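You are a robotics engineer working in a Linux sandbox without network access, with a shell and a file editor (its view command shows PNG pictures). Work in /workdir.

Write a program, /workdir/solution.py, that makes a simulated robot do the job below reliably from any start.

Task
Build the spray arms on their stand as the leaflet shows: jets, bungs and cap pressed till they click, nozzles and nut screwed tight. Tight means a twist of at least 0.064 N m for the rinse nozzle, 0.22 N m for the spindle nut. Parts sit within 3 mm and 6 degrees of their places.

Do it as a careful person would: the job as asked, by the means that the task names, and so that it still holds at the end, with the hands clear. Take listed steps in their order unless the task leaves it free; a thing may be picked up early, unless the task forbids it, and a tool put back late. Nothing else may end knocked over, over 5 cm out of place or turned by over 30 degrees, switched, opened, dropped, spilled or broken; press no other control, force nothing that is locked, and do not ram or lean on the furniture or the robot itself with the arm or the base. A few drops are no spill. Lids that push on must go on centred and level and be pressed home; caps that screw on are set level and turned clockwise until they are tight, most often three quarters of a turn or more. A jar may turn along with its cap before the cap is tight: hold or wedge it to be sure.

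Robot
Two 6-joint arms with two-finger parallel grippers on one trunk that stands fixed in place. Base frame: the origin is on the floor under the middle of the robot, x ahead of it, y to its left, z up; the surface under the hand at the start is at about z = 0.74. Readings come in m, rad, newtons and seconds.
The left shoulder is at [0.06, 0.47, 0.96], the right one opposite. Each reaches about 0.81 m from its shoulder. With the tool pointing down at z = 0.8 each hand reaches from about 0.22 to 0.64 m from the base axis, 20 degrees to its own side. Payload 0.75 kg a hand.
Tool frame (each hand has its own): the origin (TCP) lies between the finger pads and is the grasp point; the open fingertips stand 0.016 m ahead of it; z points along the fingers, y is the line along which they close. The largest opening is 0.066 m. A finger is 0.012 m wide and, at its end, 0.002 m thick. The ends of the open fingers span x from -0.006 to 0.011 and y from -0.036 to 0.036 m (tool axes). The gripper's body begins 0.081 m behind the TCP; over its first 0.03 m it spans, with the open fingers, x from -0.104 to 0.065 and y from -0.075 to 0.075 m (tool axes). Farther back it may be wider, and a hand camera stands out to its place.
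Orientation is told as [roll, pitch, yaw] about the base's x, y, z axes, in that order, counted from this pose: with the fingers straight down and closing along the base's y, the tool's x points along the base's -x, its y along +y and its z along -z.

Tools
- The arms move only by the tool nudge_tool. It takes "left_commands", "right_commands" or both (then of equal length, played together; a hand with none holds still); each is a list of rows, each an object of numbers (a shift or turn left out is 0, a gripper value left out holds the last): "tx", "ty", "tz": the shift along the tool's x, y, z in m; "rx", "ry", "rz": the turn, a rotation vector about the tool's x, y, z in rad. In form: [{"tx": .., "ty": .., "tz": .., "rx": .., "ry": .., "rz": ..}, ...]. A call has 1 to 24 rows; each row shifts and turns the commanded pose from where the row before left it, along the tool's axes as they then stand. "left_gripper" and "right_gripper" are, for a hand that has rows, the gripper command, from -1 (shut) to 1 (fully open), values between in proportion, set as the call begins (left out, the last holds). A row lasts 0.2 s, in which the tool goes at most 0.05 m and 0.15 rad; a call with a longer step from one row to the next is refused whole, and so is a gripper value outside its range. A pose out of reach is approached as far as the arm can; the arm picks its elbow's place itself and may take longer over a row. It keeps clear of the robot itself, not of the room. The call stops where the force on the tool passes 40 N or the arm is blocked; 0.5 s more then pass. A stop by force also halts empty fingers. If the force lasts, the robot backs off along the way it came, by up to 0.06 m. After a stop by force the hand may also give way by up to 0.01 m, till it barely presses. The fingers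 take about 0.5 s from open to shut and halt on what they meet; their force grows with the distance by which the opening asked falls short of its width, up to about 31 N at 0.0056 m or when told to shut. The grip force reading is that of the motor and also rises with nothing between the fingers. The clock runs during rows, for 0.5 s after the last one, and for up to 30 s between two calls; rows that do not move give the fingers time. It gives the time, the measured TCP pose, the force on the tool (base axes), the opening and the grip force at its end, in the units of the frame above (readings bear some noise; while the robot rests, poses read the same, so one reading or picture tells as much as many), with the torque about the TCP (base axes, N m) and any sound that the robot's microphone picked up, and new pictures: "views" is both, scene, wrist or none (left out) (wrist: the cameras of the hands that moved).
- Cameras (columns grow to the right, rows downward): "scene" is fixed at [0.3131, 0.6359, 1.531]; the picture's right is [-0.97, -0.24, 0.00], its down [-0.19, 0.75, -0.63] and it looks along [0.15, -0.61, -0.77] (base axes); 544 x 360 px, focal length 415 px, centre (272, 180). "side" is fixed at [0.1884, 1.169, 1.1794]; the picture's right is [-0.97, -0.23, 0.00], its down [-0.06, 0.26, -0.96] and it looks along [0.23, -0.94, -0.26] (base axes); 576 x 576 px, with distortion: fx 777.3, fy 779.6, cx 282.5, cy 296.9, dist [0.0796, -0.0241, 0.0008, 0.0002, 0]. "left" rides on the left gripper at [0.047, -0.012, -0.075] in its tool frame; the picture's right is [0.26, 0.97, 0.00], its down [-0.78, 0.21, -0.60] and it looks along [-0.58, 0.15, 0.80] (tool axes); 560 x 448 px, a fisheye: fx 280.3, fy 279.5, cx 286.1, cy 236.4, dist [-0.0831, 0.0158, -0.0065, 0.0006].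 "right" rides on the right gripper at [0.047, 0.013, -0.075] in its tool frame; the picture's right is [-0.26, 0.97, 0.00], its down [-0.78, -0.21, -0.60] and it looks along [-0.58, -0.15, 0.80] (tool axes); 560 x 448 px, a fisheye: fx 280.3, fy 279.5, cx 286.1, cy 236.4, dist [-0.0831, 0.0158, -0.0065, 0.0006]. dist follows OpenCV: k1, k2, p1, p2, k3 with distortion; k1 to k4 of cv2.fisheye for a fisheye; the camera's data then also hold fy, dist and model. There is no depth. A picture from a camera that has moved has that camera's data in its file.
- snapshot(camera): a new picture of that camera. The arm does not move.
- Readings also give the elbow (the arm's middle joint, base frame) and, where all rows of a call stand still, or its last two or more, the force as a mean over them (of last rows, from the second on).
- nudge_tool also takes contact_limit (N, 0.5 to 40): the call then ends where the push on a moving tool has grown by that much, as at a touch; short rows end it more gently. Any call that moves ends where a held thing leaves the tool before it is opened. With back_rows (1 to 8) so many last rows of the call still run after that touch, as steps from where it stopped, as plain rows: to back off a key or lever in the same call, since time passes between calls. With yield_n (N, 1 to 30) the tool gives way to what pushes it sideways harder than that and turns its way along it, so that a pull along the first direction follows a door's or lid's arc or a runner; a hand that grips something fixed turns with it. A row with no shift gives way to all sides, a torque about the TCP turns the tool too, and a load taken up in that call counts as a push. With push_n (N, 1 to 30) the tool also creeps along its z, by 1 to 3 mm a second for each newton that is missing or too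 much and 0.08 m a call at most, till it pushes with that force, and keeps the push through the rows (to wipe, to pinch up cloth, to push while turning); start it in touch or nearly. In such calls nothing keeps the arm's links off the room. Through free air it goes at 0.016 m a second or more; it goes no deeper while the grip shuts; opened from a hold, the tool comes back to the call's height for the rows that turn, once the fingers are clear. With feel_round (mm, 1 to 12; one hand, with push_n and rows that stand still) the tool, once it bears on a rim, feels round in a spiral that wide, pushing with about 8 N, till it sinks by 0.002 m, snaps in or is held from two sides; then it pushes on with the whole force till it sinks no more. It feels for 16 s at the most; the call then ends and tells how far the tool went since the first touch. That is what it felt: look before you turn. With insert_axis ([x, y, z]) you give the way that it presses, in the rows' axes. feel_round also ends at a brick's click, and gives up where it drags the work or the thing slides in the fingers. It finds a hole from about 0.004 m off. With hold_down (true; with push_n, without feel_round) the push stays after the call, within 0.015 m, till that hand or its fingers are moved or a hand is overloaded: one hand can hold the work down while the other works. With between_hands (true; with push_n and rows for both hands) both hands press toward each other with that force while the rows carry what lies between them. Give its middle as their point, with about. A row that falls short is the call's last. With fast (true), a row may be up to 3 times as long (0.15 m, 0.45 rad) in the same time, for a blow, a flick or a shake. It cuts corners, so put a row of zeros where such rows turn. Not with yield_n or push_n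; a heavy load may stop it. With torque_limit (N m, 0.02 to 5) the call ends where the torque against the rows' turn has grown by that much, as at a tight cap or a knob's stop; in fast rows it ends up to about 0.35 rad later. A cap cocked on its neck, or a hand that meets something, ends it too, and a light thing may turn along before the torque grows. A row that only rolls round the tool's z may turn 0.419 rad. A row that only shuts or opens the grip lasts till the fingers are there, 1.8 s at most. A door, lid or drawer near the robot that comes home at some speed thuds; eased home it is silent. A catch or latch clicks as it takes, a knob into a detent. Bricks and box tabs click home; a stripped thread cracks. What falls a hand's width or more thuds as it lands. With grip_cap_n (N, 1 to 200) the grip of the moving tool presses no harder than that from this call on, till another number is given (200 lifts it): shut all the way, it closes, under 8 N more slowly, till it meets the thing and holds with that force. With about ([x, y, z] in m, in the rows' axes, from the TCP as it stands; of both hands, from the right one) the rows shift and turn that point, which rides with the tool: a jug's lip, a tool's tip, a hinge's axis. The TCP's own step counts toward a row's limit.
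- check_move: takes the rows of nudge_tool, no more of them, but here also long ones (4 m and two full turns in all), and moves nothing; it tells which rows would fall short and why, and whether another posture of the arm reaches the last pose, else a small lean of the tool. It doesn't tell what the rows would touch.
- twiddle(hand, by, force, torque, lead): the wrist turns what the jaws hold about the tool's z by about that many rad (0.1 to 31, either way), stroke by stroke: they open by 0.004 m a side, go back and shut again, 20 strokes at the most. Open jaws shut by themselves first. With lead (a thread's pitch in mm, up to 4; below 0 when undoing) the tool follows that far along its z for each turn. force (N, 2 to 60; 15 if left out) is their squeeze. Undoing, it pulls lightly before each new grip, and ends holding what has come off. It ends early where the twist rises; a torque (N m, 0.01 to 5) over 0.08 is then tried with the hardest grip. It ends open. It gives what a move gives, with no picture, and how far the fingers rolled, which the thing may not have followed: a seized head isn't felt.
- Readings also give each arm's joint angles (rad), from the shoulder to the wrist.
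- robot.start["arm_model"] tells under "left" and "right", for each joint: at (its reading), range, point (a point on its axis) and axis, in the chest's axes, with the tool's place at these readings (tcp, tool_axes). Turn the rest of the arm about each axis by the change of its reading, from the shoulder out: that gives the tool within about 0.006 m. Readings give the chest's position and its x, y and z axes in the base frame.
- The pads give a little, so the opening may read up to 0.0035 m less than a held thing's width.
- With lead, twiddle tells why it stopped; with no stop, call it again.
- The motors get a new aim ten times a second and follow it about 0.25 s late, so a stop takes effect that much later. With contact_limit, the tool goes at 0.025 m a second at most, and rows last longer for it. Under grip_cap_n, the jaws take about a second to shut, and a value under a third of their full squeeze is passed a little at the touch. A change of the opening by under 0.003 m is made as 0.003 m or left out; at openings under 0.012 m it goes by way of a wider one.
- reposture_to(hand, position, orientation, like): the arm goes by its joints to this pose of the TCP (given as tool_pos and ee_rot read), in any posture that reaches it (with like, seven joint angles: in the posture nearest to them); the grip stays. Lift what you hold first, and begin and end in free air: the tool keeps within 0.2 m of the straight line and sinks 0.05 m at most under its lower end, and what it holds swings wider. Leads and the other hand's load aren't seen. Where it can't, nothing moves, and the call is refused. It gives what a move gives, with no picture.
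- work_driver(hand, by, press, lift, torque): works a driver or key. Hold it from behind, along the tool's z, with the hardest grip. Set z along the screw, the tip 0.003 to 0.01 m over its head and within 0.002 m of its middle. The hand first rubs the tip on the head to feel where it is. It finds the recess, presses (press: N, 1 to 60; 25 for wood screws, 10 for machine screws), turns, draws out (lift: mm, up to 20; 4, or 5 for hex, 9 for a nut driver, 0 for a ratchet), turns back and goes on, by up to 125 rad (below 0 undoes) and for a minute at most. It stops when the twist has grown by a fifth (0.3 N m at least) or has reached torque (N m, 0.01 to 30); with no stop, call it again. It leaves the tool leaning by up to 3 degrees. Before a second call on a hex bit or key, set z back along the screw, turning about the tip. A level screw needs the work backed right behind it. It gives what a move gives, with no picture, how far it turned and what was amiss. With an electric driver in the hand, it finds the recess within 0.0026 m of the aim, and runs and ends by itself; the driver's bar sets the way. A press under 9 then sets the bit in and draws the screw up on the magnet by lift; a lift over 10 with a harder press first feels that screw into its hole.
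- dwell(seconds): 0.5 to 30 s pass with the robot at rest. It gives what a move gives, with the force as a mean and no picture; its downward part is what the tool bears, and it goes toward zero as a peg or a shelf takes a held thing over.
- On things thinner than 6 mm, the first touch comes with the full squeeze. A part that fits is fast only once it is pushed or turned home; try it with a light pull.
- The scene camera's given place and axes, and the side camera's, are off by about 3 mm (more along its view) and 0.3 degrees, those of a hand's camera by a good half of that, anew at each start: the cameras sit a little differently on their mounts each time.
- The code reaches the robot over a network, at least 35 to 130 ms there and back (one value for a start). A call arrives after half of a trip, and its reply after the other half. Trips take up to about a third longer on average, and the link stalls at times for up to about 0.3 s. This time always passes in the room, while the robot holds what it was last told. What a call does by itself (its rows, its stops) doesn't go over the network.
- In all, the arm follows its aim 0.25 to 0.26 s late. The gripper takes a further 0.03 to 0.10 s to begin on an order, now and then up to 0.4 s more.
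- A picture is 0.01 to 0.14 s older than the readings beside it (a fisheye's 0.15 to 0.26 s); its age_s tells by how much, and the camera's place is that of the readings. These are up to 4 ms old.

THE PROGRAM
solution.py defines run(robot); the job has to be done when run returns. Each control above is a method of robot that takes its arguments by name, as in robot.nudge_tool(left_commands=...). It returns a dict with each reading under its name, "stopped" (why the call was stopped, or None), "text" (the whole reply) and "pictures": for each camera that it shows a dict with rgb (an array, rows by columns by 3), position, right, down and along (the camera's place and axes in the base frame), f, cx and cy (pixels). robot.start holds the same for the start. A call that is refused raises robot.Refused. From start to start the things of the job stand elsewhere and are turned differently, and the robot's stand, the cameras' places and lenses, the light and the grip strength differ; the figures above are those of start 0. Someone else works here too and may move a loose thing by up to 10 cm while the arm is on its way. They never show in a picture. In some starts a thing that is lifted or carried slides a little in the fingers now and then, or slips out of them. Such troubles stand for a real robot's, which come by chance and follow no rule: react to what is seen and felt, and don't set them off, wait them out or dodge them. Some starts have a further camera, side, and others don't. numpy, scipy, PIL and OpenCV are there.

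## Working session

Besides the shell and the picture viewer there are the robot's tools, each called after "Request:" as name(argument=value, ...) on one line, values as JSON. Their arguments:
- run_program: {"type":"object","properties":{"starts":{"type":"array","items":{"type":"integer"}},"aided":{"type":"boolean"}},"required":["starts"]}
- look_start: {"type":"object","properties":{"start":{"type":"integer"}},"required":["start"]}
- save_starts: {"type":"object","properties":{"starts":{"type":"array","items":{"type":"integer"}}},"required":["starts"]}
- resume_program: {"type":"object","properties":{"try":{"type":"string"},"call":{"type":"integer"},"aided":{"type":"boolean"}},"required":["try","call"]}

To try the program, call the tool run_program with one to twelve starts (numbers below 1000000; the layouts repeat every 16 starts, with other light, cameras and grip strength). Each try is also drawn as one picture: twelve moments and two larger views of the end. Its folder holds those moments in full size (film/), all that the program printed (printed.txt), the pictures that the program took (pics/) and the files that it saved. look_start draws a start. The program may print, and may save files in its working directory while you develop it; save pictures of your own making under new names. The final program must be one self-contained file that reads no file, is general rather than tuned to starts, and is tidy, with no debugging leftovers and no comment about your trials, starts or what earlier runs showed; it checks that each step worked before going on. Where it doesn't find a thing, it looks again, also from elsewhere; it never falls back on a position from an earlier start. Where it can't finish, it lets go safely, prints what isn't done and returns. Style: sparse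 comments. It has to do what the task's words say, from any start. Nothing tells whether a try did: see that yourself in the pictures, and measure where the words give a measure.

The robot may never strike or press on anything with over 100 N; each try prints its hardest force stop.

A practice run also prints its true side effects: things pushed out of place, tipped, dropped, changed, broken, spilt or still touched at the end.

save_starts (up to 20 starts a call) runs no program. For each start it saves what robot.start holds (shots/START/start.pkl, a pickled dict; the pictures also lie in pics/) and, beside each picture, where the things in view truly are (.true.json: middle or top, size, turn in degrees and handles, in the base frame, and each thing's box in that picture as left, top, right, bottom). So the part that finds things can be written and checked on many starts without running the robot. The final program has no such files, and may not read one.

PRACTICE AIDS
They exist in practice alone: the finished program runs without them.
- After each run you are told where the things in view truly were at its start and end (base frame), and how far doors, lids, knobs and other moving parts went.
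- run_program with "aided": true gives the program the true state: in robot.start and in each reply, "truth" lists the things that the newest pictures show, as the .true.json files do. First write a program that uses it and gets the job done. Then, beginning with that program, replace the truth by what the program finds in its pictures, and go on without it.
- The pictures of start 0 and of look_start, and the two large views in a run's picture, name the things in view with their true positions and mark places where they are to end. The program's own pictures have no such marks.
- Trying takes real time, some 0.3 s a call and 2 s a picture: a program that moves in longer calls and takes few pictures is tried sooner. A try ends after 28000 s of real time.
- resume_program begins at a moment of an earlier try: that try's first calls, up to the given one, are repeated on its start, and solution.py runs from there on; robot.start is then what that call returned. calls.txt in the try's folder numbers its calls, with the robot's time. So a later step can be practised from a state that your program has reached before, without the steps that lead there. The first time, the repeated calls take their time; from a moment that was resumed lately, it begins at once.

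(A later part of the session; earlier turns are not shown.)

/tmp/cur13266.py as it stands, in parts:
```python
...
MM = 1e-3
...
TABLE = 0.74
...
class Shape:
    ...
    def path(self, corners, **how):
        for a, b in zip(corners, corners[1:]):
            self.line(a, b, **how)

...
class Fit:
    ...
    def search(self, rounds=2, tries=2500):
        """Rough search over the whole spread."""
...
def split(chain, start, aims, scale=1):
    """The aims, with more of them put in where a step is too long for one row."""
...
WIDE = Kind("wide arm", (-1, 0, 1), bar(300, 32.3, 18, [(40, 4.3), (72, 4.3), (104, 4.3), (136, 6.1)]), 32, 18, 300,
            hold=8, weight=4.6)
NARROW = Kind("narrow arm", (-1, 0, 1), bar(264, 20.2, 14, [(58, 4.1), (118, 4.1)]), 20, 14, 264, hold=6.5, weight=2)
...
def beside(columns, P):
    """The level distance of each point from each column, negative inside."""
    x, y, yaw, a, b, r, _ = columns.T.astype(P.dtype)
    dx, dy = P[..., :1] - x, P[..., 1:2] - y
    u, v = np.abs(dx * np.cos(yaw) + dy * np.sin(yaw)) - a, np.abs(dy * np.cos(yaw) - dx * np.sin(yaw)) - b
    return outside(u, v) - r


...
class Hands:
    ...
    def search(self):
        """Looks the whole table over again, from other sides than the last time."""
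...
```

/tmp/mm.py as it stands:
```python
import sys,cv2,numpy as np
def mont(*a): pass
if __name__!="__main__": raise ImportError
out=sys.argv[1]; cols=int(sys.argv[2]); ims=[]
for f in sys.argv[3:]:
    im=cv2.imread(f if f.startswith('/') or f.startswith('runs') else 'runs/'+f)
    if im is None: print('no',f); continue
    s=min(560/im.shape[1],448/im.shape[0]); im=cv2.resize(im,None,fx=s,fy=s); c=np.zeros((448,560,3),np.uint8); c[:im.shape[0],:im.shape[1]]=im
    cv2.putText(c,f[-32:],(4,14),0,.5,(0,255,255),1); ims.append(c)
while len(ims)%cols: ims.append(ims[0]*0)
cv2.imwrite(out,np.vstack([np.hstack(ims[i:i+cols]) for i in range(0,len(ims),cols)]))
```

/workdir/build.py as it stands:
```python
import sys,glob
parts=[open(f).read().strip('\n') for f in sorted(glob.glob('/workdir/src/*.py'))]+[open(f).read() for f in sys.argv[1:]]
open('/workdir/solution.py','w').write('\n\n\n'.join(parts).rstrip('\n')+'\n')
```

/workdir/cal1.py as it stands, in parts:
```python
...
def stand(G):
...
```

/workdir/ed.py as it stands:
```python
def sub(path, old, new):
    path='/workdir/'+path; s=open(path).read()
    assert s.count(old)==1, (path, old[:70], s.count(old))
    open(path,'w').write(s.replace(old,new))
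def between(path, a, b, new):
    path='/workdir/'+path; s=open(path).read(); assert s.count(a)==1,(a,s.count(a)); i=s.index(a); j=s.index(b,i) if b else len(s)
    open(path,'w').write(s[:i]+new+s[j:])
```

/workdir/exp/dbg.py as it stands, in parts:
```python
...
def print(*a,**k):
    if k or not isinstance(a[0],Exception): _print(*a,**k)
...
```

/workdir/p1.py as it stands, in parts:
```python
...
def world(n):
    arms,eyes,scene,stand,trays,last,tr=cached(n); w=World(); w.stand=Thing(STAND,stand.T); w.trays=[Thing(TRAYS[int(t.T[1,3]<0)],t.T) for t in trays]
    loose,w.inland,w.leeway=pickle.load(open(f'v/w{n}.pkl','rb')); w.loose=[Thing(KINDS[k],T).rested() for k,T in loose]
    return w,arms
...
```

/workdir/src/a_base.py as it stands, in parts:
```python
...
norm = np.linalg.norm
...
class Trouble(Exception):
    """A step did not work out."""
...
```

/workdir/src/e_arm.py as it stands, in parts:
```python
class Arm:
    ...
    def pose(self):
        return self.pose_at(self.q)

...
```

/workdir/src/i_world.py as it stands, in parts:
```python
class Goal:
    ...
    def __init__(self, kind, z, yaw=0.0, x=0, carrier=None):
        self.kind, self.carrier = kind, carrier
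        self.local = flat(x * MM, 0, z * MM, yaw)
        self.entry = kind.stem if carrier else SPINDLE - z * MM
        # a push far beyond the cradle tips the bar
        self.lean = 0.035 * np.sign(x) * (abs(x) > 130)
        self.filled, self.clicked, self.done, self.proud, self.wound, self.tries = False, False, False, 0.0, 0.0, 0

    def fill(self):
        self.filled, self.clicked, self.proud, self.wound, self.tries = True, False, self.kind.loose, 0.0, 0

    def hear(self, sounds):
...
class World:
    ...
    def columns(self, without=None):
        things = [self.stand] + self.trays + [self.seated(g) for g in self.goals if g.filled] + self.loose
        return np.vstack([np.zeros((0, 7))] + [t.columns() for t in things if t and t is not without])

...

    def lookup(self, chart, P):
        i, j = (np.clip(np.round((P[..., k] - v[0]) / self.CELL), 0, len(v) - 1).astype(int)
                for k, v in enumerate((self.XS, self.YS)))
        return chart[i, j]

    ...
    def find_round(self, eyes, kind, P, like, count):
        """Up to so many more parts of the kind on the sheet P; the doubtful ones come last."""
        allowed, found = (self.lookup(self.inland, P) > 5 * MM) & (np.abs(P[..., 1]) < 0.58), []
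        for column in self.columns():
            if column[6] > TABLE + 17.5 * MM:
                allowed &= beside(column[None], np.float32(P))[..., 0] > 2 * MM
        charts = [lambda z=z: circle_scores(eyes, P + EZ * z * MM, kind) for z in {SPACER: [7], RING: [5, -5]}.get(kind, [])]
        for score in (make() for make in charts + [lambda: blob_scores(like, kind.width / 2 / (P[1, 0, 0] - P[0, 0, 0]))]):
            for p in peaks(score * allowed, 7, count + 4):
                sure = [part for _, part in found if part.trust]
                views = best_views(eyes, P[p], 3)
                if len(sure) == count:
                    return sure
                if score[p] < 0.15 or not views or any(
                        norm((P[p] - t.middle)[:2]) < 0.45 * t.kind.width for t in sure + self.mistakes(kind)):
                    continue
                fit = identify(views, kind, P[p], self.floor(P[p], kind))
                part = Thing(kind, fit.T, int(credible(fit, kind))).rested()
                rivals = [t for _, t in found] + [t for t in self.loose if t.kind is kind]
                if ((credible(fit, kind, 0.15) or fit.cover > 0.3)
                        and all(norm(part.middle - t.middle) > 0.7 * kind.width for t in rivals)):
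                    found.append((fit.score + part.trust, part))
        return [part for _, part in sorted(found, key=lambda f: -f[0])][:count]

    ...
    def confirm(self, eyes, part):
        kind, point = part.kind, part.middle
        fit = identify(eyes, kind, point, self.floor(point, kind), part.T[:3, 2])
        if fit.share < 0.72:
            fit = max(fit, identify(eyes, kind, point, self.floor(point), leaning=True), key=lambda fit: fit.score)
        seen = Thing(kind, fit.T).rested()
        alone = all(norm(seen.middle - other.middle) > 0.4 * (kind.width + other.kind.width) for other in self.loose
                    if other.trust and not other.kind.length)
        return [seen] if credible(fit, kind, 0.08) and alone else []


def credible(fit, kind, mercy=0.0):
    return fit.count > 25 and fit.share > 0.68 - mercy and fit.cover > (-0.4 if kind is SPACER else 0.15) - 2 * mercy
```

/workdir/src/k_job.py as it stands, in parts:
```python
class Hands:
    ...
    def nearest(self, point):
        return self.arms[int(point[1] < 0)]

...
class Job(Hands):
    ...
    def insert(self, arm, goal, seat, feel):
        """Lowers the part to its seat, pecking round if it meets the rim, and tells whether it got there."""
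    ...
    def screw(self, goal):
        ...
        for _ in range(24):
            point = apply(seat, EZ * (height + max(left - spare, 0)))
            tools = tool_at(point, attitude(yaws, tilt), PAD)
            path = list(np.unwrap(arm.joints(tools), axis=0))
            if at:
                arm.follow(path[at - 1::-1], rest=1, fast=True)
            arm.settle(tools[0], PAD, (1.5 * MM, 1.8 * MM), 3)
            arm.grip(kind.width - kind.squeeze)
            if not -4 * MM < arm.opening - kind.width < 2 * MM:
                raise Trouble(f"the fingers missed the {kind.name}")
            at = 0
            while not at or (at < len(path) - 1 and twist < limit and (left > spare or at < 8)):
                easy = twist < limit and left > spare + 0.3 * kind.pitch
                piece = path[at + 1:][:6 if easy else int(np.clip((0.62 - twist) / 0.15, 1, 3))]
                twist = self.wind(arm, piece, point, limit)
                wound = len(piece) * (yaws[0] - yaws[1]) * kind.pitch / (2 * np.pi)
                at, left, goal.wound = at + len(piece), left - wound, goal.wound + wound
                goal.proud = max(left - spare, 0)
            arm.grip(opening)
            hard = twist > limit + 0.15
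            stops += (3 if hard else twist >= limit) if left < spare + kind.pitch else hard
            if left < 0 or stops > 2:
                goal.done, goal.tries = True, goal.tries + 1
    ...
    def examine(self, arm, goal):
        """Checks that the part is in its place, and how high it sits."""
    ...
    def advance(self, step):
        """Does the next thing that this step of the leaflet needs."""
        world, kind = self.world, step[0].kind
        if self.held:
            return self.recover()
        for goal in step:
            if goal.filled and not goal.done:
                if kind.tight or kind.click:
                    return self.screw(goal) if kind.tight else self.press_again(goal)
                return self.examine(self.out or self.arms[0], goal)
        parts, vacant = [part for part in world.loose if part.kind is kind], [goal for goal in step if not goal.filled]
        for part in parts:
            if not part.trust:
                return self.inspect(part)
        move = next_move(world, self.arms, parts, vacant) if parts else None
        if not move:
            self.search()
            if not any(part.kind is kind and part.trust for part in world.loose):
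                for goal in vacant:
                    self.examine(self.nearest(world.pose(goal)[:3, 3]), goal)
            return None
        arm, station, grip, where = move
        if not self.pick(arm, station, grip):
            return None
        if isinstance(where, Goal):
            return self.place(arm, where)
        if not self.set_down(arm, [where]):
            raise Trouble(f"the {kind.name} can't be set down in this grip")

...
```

```bash
cd /workdir && cat > /tmp/e1.py <<'EOF'
from ed import *
sub('src/i_world.py','''        self.filled, self.clicked, self.done, self.proud, self.wound, self.tries = False, False, False, 0.0, 0.0, 0

    def fill(self):
        self.filled, self.clicked, self.proud, self.wound, self.tries = True, False, self.kind.loose, 0.0, 0
''','''        self.served = self.filled = self.clicked = self.done = False
        self.proud, self.wound, self.tries, self.misses = 0.0, 0.0, 0, 0

    def fill(self):
        self.served, self.filled, self.clicked = True, True, False
        self.proud, self.wound, self.tries, self.misses = self.kind.loose, 0.0, 0, 0
''')
sub('src/i_world.py','''    def lookup(self, chart, P):
''','''    def unoccupied(self, P, margin, things):
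        """Whether each point is clear of the bars among the things, and of whatever else of them stands high."""
        free = np.ones(P.shape[:-1], bool)
        for thing in things:
            for column in thing.columns():
                if thing.kind in (WIDE, NARROW) or column[6] > TABLE + 17.5 * MM:
                    free &= beside(column[None], np.float32(P))[..., 0] > margin
        return free

    def lookup(self, chart, P):
''')
EOF
ls runs | tail -15; ls runs/037_start101; ls runs/037_start101/film; grep -n "def unoccupied" src/*; cat mm.py; cat /tmp/t.py /tmp/u.py
```

```text
036_start79
036_start86
036_start92
037_start100
037_start101
037_start102
037_start103
037_start104
037_start105
037_start106
037_start107
037_start108
037_start109
037_start110
037_start111
calls.txt
film
film.png
pics
printed.txt
solution.py
00_0s.png
01_43s.png
02_87s.png
03_171s.png
04_248s.png
05_344s.png
06_489s.png
07_669s.png
08_873s.png
09_1083s.png
10_1271s.png
11_1437s.png
import sys,cv2,numpy as np
out=sys.argv[1]; cols=int(sys.argv[2]); ims=[]; W,H=(560,448) if any('png' in f for f in sys.argv[3:]) else (400,400)
for f in sys.argv[3:]:
    im=cv2.imread(f if f.startswith('/') or f.startswith('runs') else 'runs/'+f)
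    if im is None: print('no',f); continue
    s=min(W/im.shape[1],H/im.shape[0]); im=cv2.resize(im,None,fx=s,fy=s)[:H,:W]; c=np.zeros((H,W,3),np.uint8); c[:im.shape[0],:im.shape[1]]=im
    cv2.putText(c,f[-32:],(4,14),0,.5,(0,255,255),1); ims.append(c)
while len(ims)%cols: ims.append(ims[0]*0)
cv2.imwrite(out,np.vstack([np.hstack(ims[i:i+cols]) for i in range(0,len(ims),cols)]))
import sys; sys.path.insert(0,'/workdir')
from rp import *
job,m=setup('037_start106'); job.survey(); w=job.world; h0=m.heading(w.stand.T[:3,0])
sh=lambda S:'(%d,%d,%d)'%(S[0,3]*1e3,S[1,3]*1e3,m.heading(S[:3,0])/m.DEG)
def plan():
    p=m.best_haul(w,job.arms,h0); print(' stand',sh(w.stand.T),'strain %.1f'%m.strain(w,job.arms,w.stand.T),'room',np.round(np.array(m.stand_room(w,w.stand.T))*1e3),'->',p and (p[0].side,sh(p[2]@m.inv(p[1])@w.stand.T)))
plan()
for k in(72,82):
    w.stand=w.find_stand(job.pic(k)); plan()
import matplotlib; matplotlib.use('Agg'); import matplotlib.pyplot as plt
fig,ax=plt.subplots(figsize=(12,7)); ax.imshow(np.clip(w.inland,-.03,.03),extent=(w.YS[0],w.YS[-1],w.XS[0],w.XS[-1]),origin='lower',cmap='gray')
for t in w.loose: ax.text(t.middle[1],t.middle[0],t.kind.name[:3],color='r')
for t in [w.stand]+w.trays:
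    c=m.apply(t.T,np.array([(1,1,0),(-1,1,0),(-1,-1,0),(1,-1,0),(1,1,0)])*[t.kind.length/2,t.kind.width/2,0]); ax.plot(c[:,1],c[:,0])
ax.invert_xaxis(); fig.savefig('/workdir/v/a.png',dpi=80)
import sys; sys.path.insert(0,'/workdir')
from rp import *
job,m=setup('037_start100'); job.survey(); w=job.world
w.stand=m.Thing(m.STAND,m.flat(.394,-.050,m.TABLE,7*m.DEG))
for s in w.steps[:6]:
    for g in s: g.filled=g.done=True
noz=w.steps[6]
for g in noz: g.filled=g.done=w.pose(g)[1,3]<.04
eyes=[job.pic(k) for k in job.order if 541<=k<=562]; job.locate(eyes[9],.006); w.find_trays(eyes); w.find_parts(eyes)
print(' '.join(nice(m,t) for t in w.loose))
g=[g for g in noz if not g.filled][0]; job.at(563)
rf=m.Fit.refine
def refine(s,*a):
    rf(s,*a); print('  ',sys._getframe(1).f_code.co_name,'%.2f %d'%(s.share,s.count),np.round(s.x[:6]*1e3,1)); return s
m.Fit.refine=refine
job.examine(job.arms[0],g); print(g.filled,g.proud,[e.n for e in job.eyes[-3:]])
```

```bash
cd /workdir && cat > /tmp/e1.py <<'EOF'
import sys; sys.path.insert(0,'/workdir')
from ed import *
sub('src/i_world.py','''        self.filled, self.clicked, self.done, self.proud, self.wound, self.tries = False, False, False, 0.0, 0.0, 0

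    def fill(self):
        self.filled, self.clicked, self.proud, self.wound, self.tries = True, False, self.kind.loose, 0.0, 0
''','''        self.served = self.filled = self.clicked = self.done = False
        self.proud, self.wound, self.tries, self.misses = 0.0, 0.0, 0, 0

    def fill(self):
        self.served, self.filled, self.clicked = True, True, False
        self.proud, self.wound, self.tries, self.misses = self.kind.loose, 0.0, 0, 0
''')
sub('src/i_world.py','''    def lookup(self, chart, P):
''','''    def loose_bars(self):
        return [part.columns()[0] for part in self.loose if part.kind.length]

    def has_room(self, part):
        """Whether a round part can be where it seems to be, beside the stand, the bars and the other parts."""
        columns = np.vstack([self.stand.columns()[1:]] + self.loose_bars())
        return beside(columns, part.middle).min() > -2 * MM and all(
            norm(part.middle - other.middle) > 0.4 * (part.kind.width + other.kind.width)
            for other in self.loose if other.trust and not other.kind.length)

    def lookup(self, chart, P):
''')
sub('src/i_world.py','''        for column in self.columns():
            if column[6] > TABLE + 17.5 * MM:
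                allowed &= beside(column[None], np.float32(P))[..., 0] > 2 * MM
''','''        for column in self.loose_bars() + [column for column in self.columns() if column[6] > TABLE + 17.5 * MM]:
            allowed &= beside(column[None], np.float32(P))[..., 0] > 2 * MM
''')
sub('src/i_world.py','''                if ((credible(fit, kind, 0.15) or fit.cover > 0.3)
''','''                if ((credible(fit, kind, 0.15) or fit.cover > 0.3) and self.has_room(part)
''')
sub('src/i_world.py','''        alone = all(norm(seen.middle - other.middle) > 0.4 * (kind.width + other.kind.width) for other in self.loose
                    if other.trust and not other.kind.length)
        return [seen] if credible(fit, kind, 0.08) and alone else []
''','''        return [seen] if credible(fit, kind, 0.08) and self.has_room(seen) else []
''')
sub('src/k_job.py','''                for goal in vacant:
                    self.examine(self.nearest(world.pose(goal)[:3, 3]), goal)
''','''                for goal in vacant:
                    if goal.served:
                        self.examine(self.nearest(world.pose(goal)[:3, 3]), goal)
''')
sub('src/k_job.py','''            if not -4 * MM < arm.opening - kind.width < 2 * MM:
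                raise Trouble(f"the fingers missed the {kind.name}")
            at = 0
''','''            if not -4 * MM < arm.opening - kind.width < 2 * MM:
                # what the fingers fail to find again and again isn't there
                goal.misses += arm.opening < kind.width
                goal.filled = goal.misses < 3
                raise Trouble(f"the fingers missed the {kind.name}")
            goal.misses, at = 0, 0
''')
EOF
python3 /tmp/e1.py && python3 build.py && cat src/e_arm.py | sed -n 1,201p; sed -n 1,30p src/a_base.py
```

```text
class Arm:
    """Moves a hand to true poses, allowing for the calibration and for the joints' friction."""

    BAND = np.array([3.0, 3.5, 7.7, 3.6, 5.2, 4.1]) * 1e-3
    RUN_UP = np.array([3.0, 0, 0, 4.0, -6.0, 5.0]) * 1e-3
    SAG = np.array([0, 0.0395, 0.030, 0.06, 0.06, 0])
    STIFFNESS = np.array([68.0, 270.0, 220.0, 60.0, 130.0, 12.0])

    def __init__(self, robot, side):
        self.robot, self.side = robot, side
        self.chain = Chain(robot.start["arm_model"][side], np.array(robot.start["chest position"]))
        self.offsets, self.trim = np.zeros(6), np.eye(4)
        self.take(robot.start)
        picture = robot.start["pictures"][side]
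        self.mount = inv(self.reading) @ camera_pose(picture)
        self.aim, self.asked, self.weight, self.sounds, self.gain = self.q, self.opening, 0.0, "", np.ones(3, np.float32)

    def take(self, reply):
        side, self.reply = self.side, reply
        self.reading = frame(reply[side + "_tool_pos"],
                             Rotation.from_euler("xyz", reply[side + "_ee_rot"]).as_matrix() @ DOWN)
        q = self.chain.from_readings(reply[side + "_joint angles"])
        J = self.chain.jacobian(q)
        noise = np.diag([0.25] * 3 + [1.2] * 3) ** 2
        self.q = q + J.T @ np.linalg.solve(J @ J.T + noise, gap(self.reading, self.chain.pose(q)))
        self.opening, self.force = reply[side + "_grip_width"], norm(reply[side + "_contact_force"])

    def pose_at(self, q):
        return self.chain.pose(q + self.offsets) @ self.trim

    @property
    def pose(self):
        return self.pose_at(self.q)

    @property
    def holding(self):
        return self.opening > self.asked + 1.2 * MM

    def eye(self):
        eye = Eye(self.reply["pictures"][self.side], self.pose @ self.mount)
        eye.arm, eye.q, eye.opening = self, self.q, self.opening
        eye.mask(self.fingers(self.opening))
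        return eye

    def fingers(self, opening):
        return [apply(inv(self.mount), (piece + EY * opening / 2) * (1, side, 1)) for side in (-1, 1) for piece in FINGER]

    def joints(self, T):
        return self.chain.joints(T @ inv(self.trim)) - self.offsets

    def give(self, q, force, point=(0, 0, 0)):
        """How far the joints' aims have to lead for a point of the tool to push with this force."""
        return force @ self.chain.jacobian(q, apply(self.chain.pose(q), point))[:3] / self.STIFFNESS

    def friction(self, q):
        """The middle and the half width of the band of leads within which the joints stay at rest."""
        T = self.chain.pose(q)
        lead = self.SAG * self.chain.jacobian(q, T[:3, 3] - 0.12 * T[:3, 2])[2]
        if self.weight:
            lead = lead + self.give(q, EZ * self.weight)
        return lead, self.BAND + np.abs(lead) * (0, 0.6, 0, 0, 0, 0)

    def lead(self, q):
        return self.friction(q)[0]

    def sync(self):
        """Makes the commanded pose a known one again, without moving."""
        self.aim = self.q + self.lead(self.q)
        T = self.chain.pose(self.aim)
        with contextlib.suppress(self.robot.Refused):
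            self.take(self.robot.reposture_to(
                hand=self.side, position=T[:3, 3].tolist(), like=list(self.reply[self.side + "_joint angles"]),
                orientation=Rotation.from_matrix(T[:3, :3] @ DOWN).as_euler("xyz").tolist()))

    def send(self, aims, opening=None, look=False, **more):
        """Plays the joint aims, one to a row."""
        if opening is not None:
            self.asked = opening
            more[self.side + "_gripper"] = float(np.clip(opening / (33 * MM) - 1, -1, 1))
        rows, last = [], self.chain.pose(self.aim)
        for q in aims:
            T = self.chain.pose(q)
            step = inv(last) @ T
            rows.append(dict(zip(("tx", "ty", "tz", "rx", "ry", "rz"),
                                 np.r_[step[:3, 3], turn_of(step[:3, :3])].tolist())))
            last = T
        for first in range(0, len(rows), 24):
            views = {"views": "wrist"} if look and first + 24 >= len(rows) else {}
            self.take(self.robot.nudge_tool(**{self.side + "_commands": rows[first:first + 24]}, **more, **views))
            self.sounds += str(self.reply.get("heard") or "")
            stopped = self.reply["stopped"] or ("out of reach" in self.reply["text"] and "out of reach")
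            if stopped:
                self.sync()
                raise Trouble(f"the {self.side} arm fell short: {stopped}")
        self.aim = aims[-1]

    def follow(self, path, rest=0, learn=True, push=0.0, **more):
        """Goes through the joint positions. Each aim leads by the dead band on the side that the joint moves to.

        The commanded pose drifts; learn corrects the idea of it by the miss, and suits moves that end in free air.
        """
        aims, last = [], self.q
        lead, band = self.friction(self.q)
        lean = np.clip((self.aim - self.q - lead) / band, -1, 1)
        for q in path:
            lean = np.clip(lean + (q - last) / 0.0005, -1, 1)
            lead, band = self.friction(q)
            aims.append(q + lead + lean * band + (self.give(q, -EZ * push) if push else 0))
            last = q
        self.send(split(self.chain, self.aim, aims, 2.9 if more.get("fast") else 1) + aims[-1:] * rest, **more)
        if learn:
            self.aim = self.aim - 0.6 * np.clip(path[-1] - self.q, -0.015, 0.015)

    def line(self, goal, speed=0.03, start=None):
        path = [self.q if start is None else start]
        first = self.pose_at(path[0])
        d = gap(goal, first)
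        for s in eased(max(norm(d[:3]), 0.25 * norm(d[3:])), speed):
            path.append(path[-1] + wrap(self.joints(moved(first, d * s)) - path[-1]))
        return list(np.clip(path[1:], self.chain.LOW - 0.08, self.chain.stops - 0.03))

    def arc(self, goal, speed=0.044, start=None):
        start = self.q if start is None else start
        d = self.joints(goal) - start
        size = max(norm(goal[:3, 3] - self.pose_at(start)[:3, 3]), 0.33 * np.abs(d[:5]).max(), 0.25 * abs(d[5]))
        return [start + d * s for s in eased(size, speed)]

    def sinking(self, q, point):
        """The rates at which the three big joints lower a point of the tool. The wrist, which sticks, stays at rest."""
        return np.r_[np.linalg.solve(self.chain.jacobian(q, apply(self.chain.pose(q), point))[:3, :3], -EZ), 0, 0, 0]

    def settle(self, goal, point, tolerance, tries=4, **more):
        """Comes down to the pose, anew till a point of the tool is within a level and an upright tolerance."""
        q = self.line(goal)[-1]
        back = self.sinking(q, point) * 8 * MM + self.RUN_UP
        blocked = 0
        for k in itertools.count():
            miss = apply(goal, point) - apply(self.pose, point)
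            blocked = blocked + 1 if k and miss[2] < -4.5 * MM else 0
            near = norm(miss[:2]) < tolerance[0] and abs(miss[2]) < tolerance[1]
            if norm(miss[:2]) > 6 * MM or miss[2] < -2.7 * tolerance[1]:
                if blocked > 1 or k > tries:
                    raise Trouble(f"something is in the {self.side} hand's way")
            elif near or blocked > 1 or k >= tries:
                return
            self.follow(self.line(self.pose_at(q - back), 0.01) + [q - back * share for share in (1, 0.5, 0.15, 0)], **more)

    def sink(self, point, depth):
        """Lowers a point of the tool. The joints that are to rest get the middles of their bands, lest they creep."""
        aim = self.q + self.lead(self.q)
        aim[1:3] = self.aim[1:3]
        self.lead_to(aim + self.sinking(self.q, point) * depth, (0.5, 0.8, 1))

    def work_in(self, point, force):
        """Bears down on a point of the tool, and rocks it."""
        q = self.q + self.sinking(self.q, point) * 2 * MM
        sways = ((0, 0), (0, 1), (1, 1), (1, -1), (-1, -1), (-1, 1), (0, 1), (0, -0.1))
        self.follow([q + (0.004 * a, 0, 0, 0, 0.006 * b, 0) for a, b in sways], learn=False, push=force)

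    def lead_to(self, aim, shares):
        self.send(split(self.chain, self.aim, [self.aim + (aim - self.aim) * share for share in shares]))

    def feel_down(self):
        """Feels round for the opening under what is held."""
        with contextlib.suppress(Trouble):
            self.send([self.aim] * 2, push_n=8, feel_round=3, insert_axis=(-self.pose[2, :3]).tolist())
        self.sync()

    def twist(self):
        """The torque with which the wrist turns clockwise."""
        return (self.aim[5] - self.q[5] - self.BAND[5]) * self.STIFFNESS[5]

    def grip(self, opening):
        with contextlib.suppress(Trouble):
            self.send([self.aim], opening)


def camera_pose(picture):
    return frame(picture["position"], nearest_turn(np.array([picture["right"], picture["down"], picture["along"]]).T))


def eased(length, speed):
    """Shares of a way, one to a row, that slow down toward its end."""
    left, step = [0.0], max(0.2 * speed, min(speed, 1.5 * MM))
    while left[-1] + 1.3 * step < length:
        left.append(left[-1] + step)
        step = min(2.5 * step, speed)
    return [1 - d / max(length, 1e-9) for d in left[::-1]]


def split(chain, start, aims, scale=1):
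    """The aims, with more of them put in where a step is too long for one row."""
    out = []
    for q in aims:
        d = gap(chain.pose(q), chain.pose(start))
        n = int(max(norm(d[:3]) / 0.045, norm(d[3:]) / 0.135, np.abs(q - start).max() / 0.2) / scale) + 1
        out += [start + (q - start) * (k + 1) / n for k in range(n)]
        start = q
    return out


"""Builds the spray arm set on its stand, in the order of the leaflet."""
import contextlib
import itertools

import cv2
import numpy as np
from scipy import ndimage
from scipy.optimize import linear_sum_assignment
from scipy.spatial.transform import Rotation

MM = 1e-3
DEG = np.pi / 180
TABLE = 0.74
EX, EY, EZ = np.eye(3)
DOWN = np.diag([-1.0, 1.0, -1.0])
norm = np.linalg.norm
cv2.setNumThreads(1)


class Trouble(Exception):
    """A step did not work out."""


def unit(v):
    return v / (norm(v, axis=-1, keepdims=True) + 1e-12)


def turn(v):
    return cv2.Rodrigues(np.asarray(v, float))[0]
```

```bash
cd /workdir && python3 - <<'EOF'
import cv2,numpy as np
im=cv2.imread('runs/037_start101/film.png'); print(im.shape)
EOF
```

```text
(1000, 1280, 3)
```

```bash
cd /workdir && (python3 rp.py 037_start111 037_start100 037_start104 > /tmp/r1.txt 2>&1 &) ; python3 rp.py 037_start102 037_start105 037_start109 > /tmp/r2.txt 2>&1; sleep 5; cat /tmp/r1.txt /tmp/r2.txt
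```

```text
Traceback (most recent call last):
  File "/workdir/rp.py", line 39, in <module>
    job,m=setup(run); job.survey(); print(run,[e.n for e in job.eyes]); print(' '.join(nice(m,t) for t in [job.world.stand]+job.world.trays+job.world.loose))
          ~~~~~^^^^^
  File "/workdir/rp.py", line 8, in setup
    st=pickle.load(open(f'/workdir/shots/{start if start is not None else n}/start.pkl','rb'))
                   ~~~~^^^^^^^^^^^^^^^^^^^^^^^^^^^^^^^^^^^^^^^^^^^^^^^^^^^^^^^^^^^^^^^^^^^^^^
FileNotFoundError: [Errno 2] No such file or directory: '/workdir/shots/102/start.pkl'
```

View /workdir/runs/037_start101/film.png

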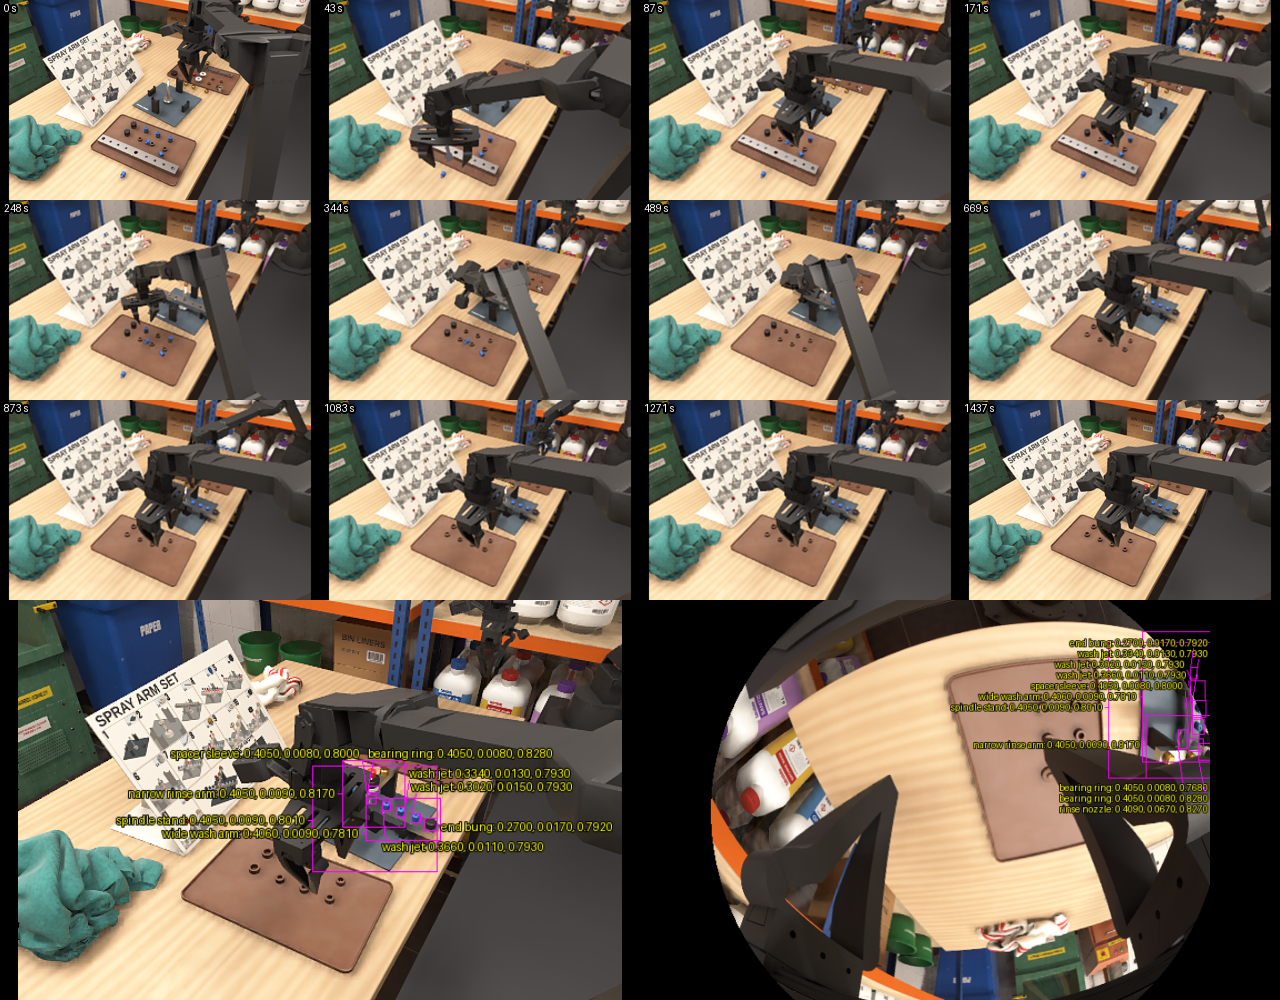

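```bash
cd /workdir && cat > endp.py <<'EOF'
import sys,glob,re,cv2,numpy as np
run=sys.argv[1]; ims=[]
for d in sorted(glob.glob(f'runs/{run}_start*'),key=lambda d:int(d.split('start')[1])):
    if len(sys.argv)>2 and d.split('start')[1] not in sys.argv[2:]: continue
    f=max((f for f in glob.glob(d+'/pics/*.png') if re.search(r'/\d+_(left|right).png',f)),key=lambda f:int(re.search(r'/(\d+)_(l|r)',f.split('pics')[1]).group(1)))
    im=cv2.imread(f)[20:400,60:500].copy(); cv2.putText(im,d[5:]+' '+f.split('/')[-1],(4,14),0,.5,(0,255,255),1); ims.append(im)
while len(ims)%4: ims.append(ims[0]*0)
cv2.imwrite('v/a.png',np.vstack([np.hstack(ims[i:i+4]) for i in range(0,len(ims),4)]))
EOF
python3 endp.py 037 101 102 103 104 105 106 107 108 109 110; cat /tmp/r1.txt
```

```text
(no output)
```

View /workdir/v/a.png

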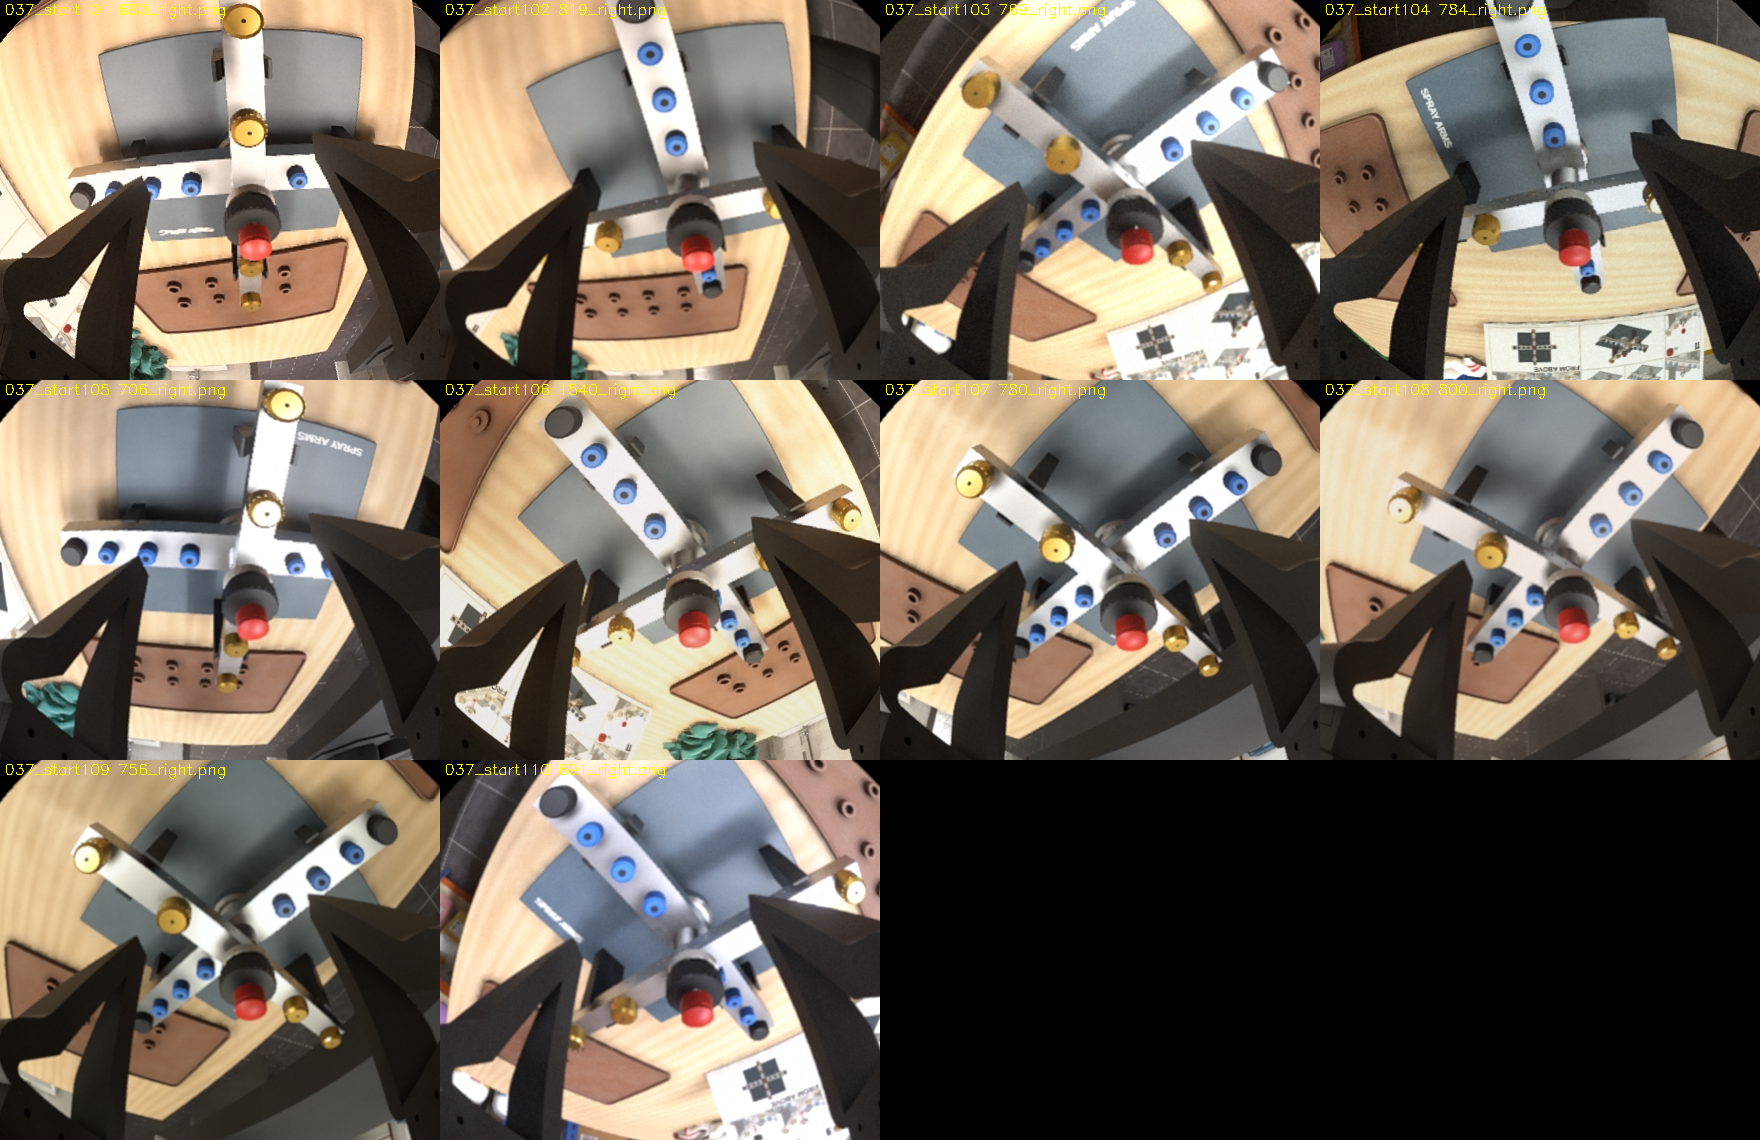

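Request:
save_starts(starts=[101,102,103,104,105,107,108,109,110])

```text
shots/101: start.pkl, pics/000_scene.true.json, pics/000_right.true.json, pics/000_left.true.json, pics/000_side.true.json
shots/102: start.pkl, pics/000_scene.true.json, pics/000_right.true.json, pics/000_left.true.json, pics/000_side.true.json
shots/103: start.pkl, pics/000_scene.true.json, pics/000_right.true.json, pics/000_left.true.json, pics/000_side.true.json
shots/104: start.pkl, pics/000_scene.true.json, pics/000_right.true.json, pics/000_left.true.json, pics/000_side.true.json
shots/105: start.pkl, pics/000_scene.true.json, pics/000_right.true.json, pics/000_left.true.json, pics/000_side.true.json
shots/107: start.pkl, pics/000_scene.true.json, pics/000_right.true.json, pics/000_left.true.json, pics/000_side.true.json
shots/108: start.pkl, pics/000_scene.true.json, pics/000_right.true.json, pics/000_left.true.json, pics/000_side.true.json
shots/109: start.pkl, pics/000_scene.true.json, pics/000_right.true.json, pics/000_left.true.json, pics/000_side.true.json
shots/110: start.pkl, pics/000_scene.true.json, pics/000_right.true.json, pics/000_left.true.json, pics/000_side.true.json
```

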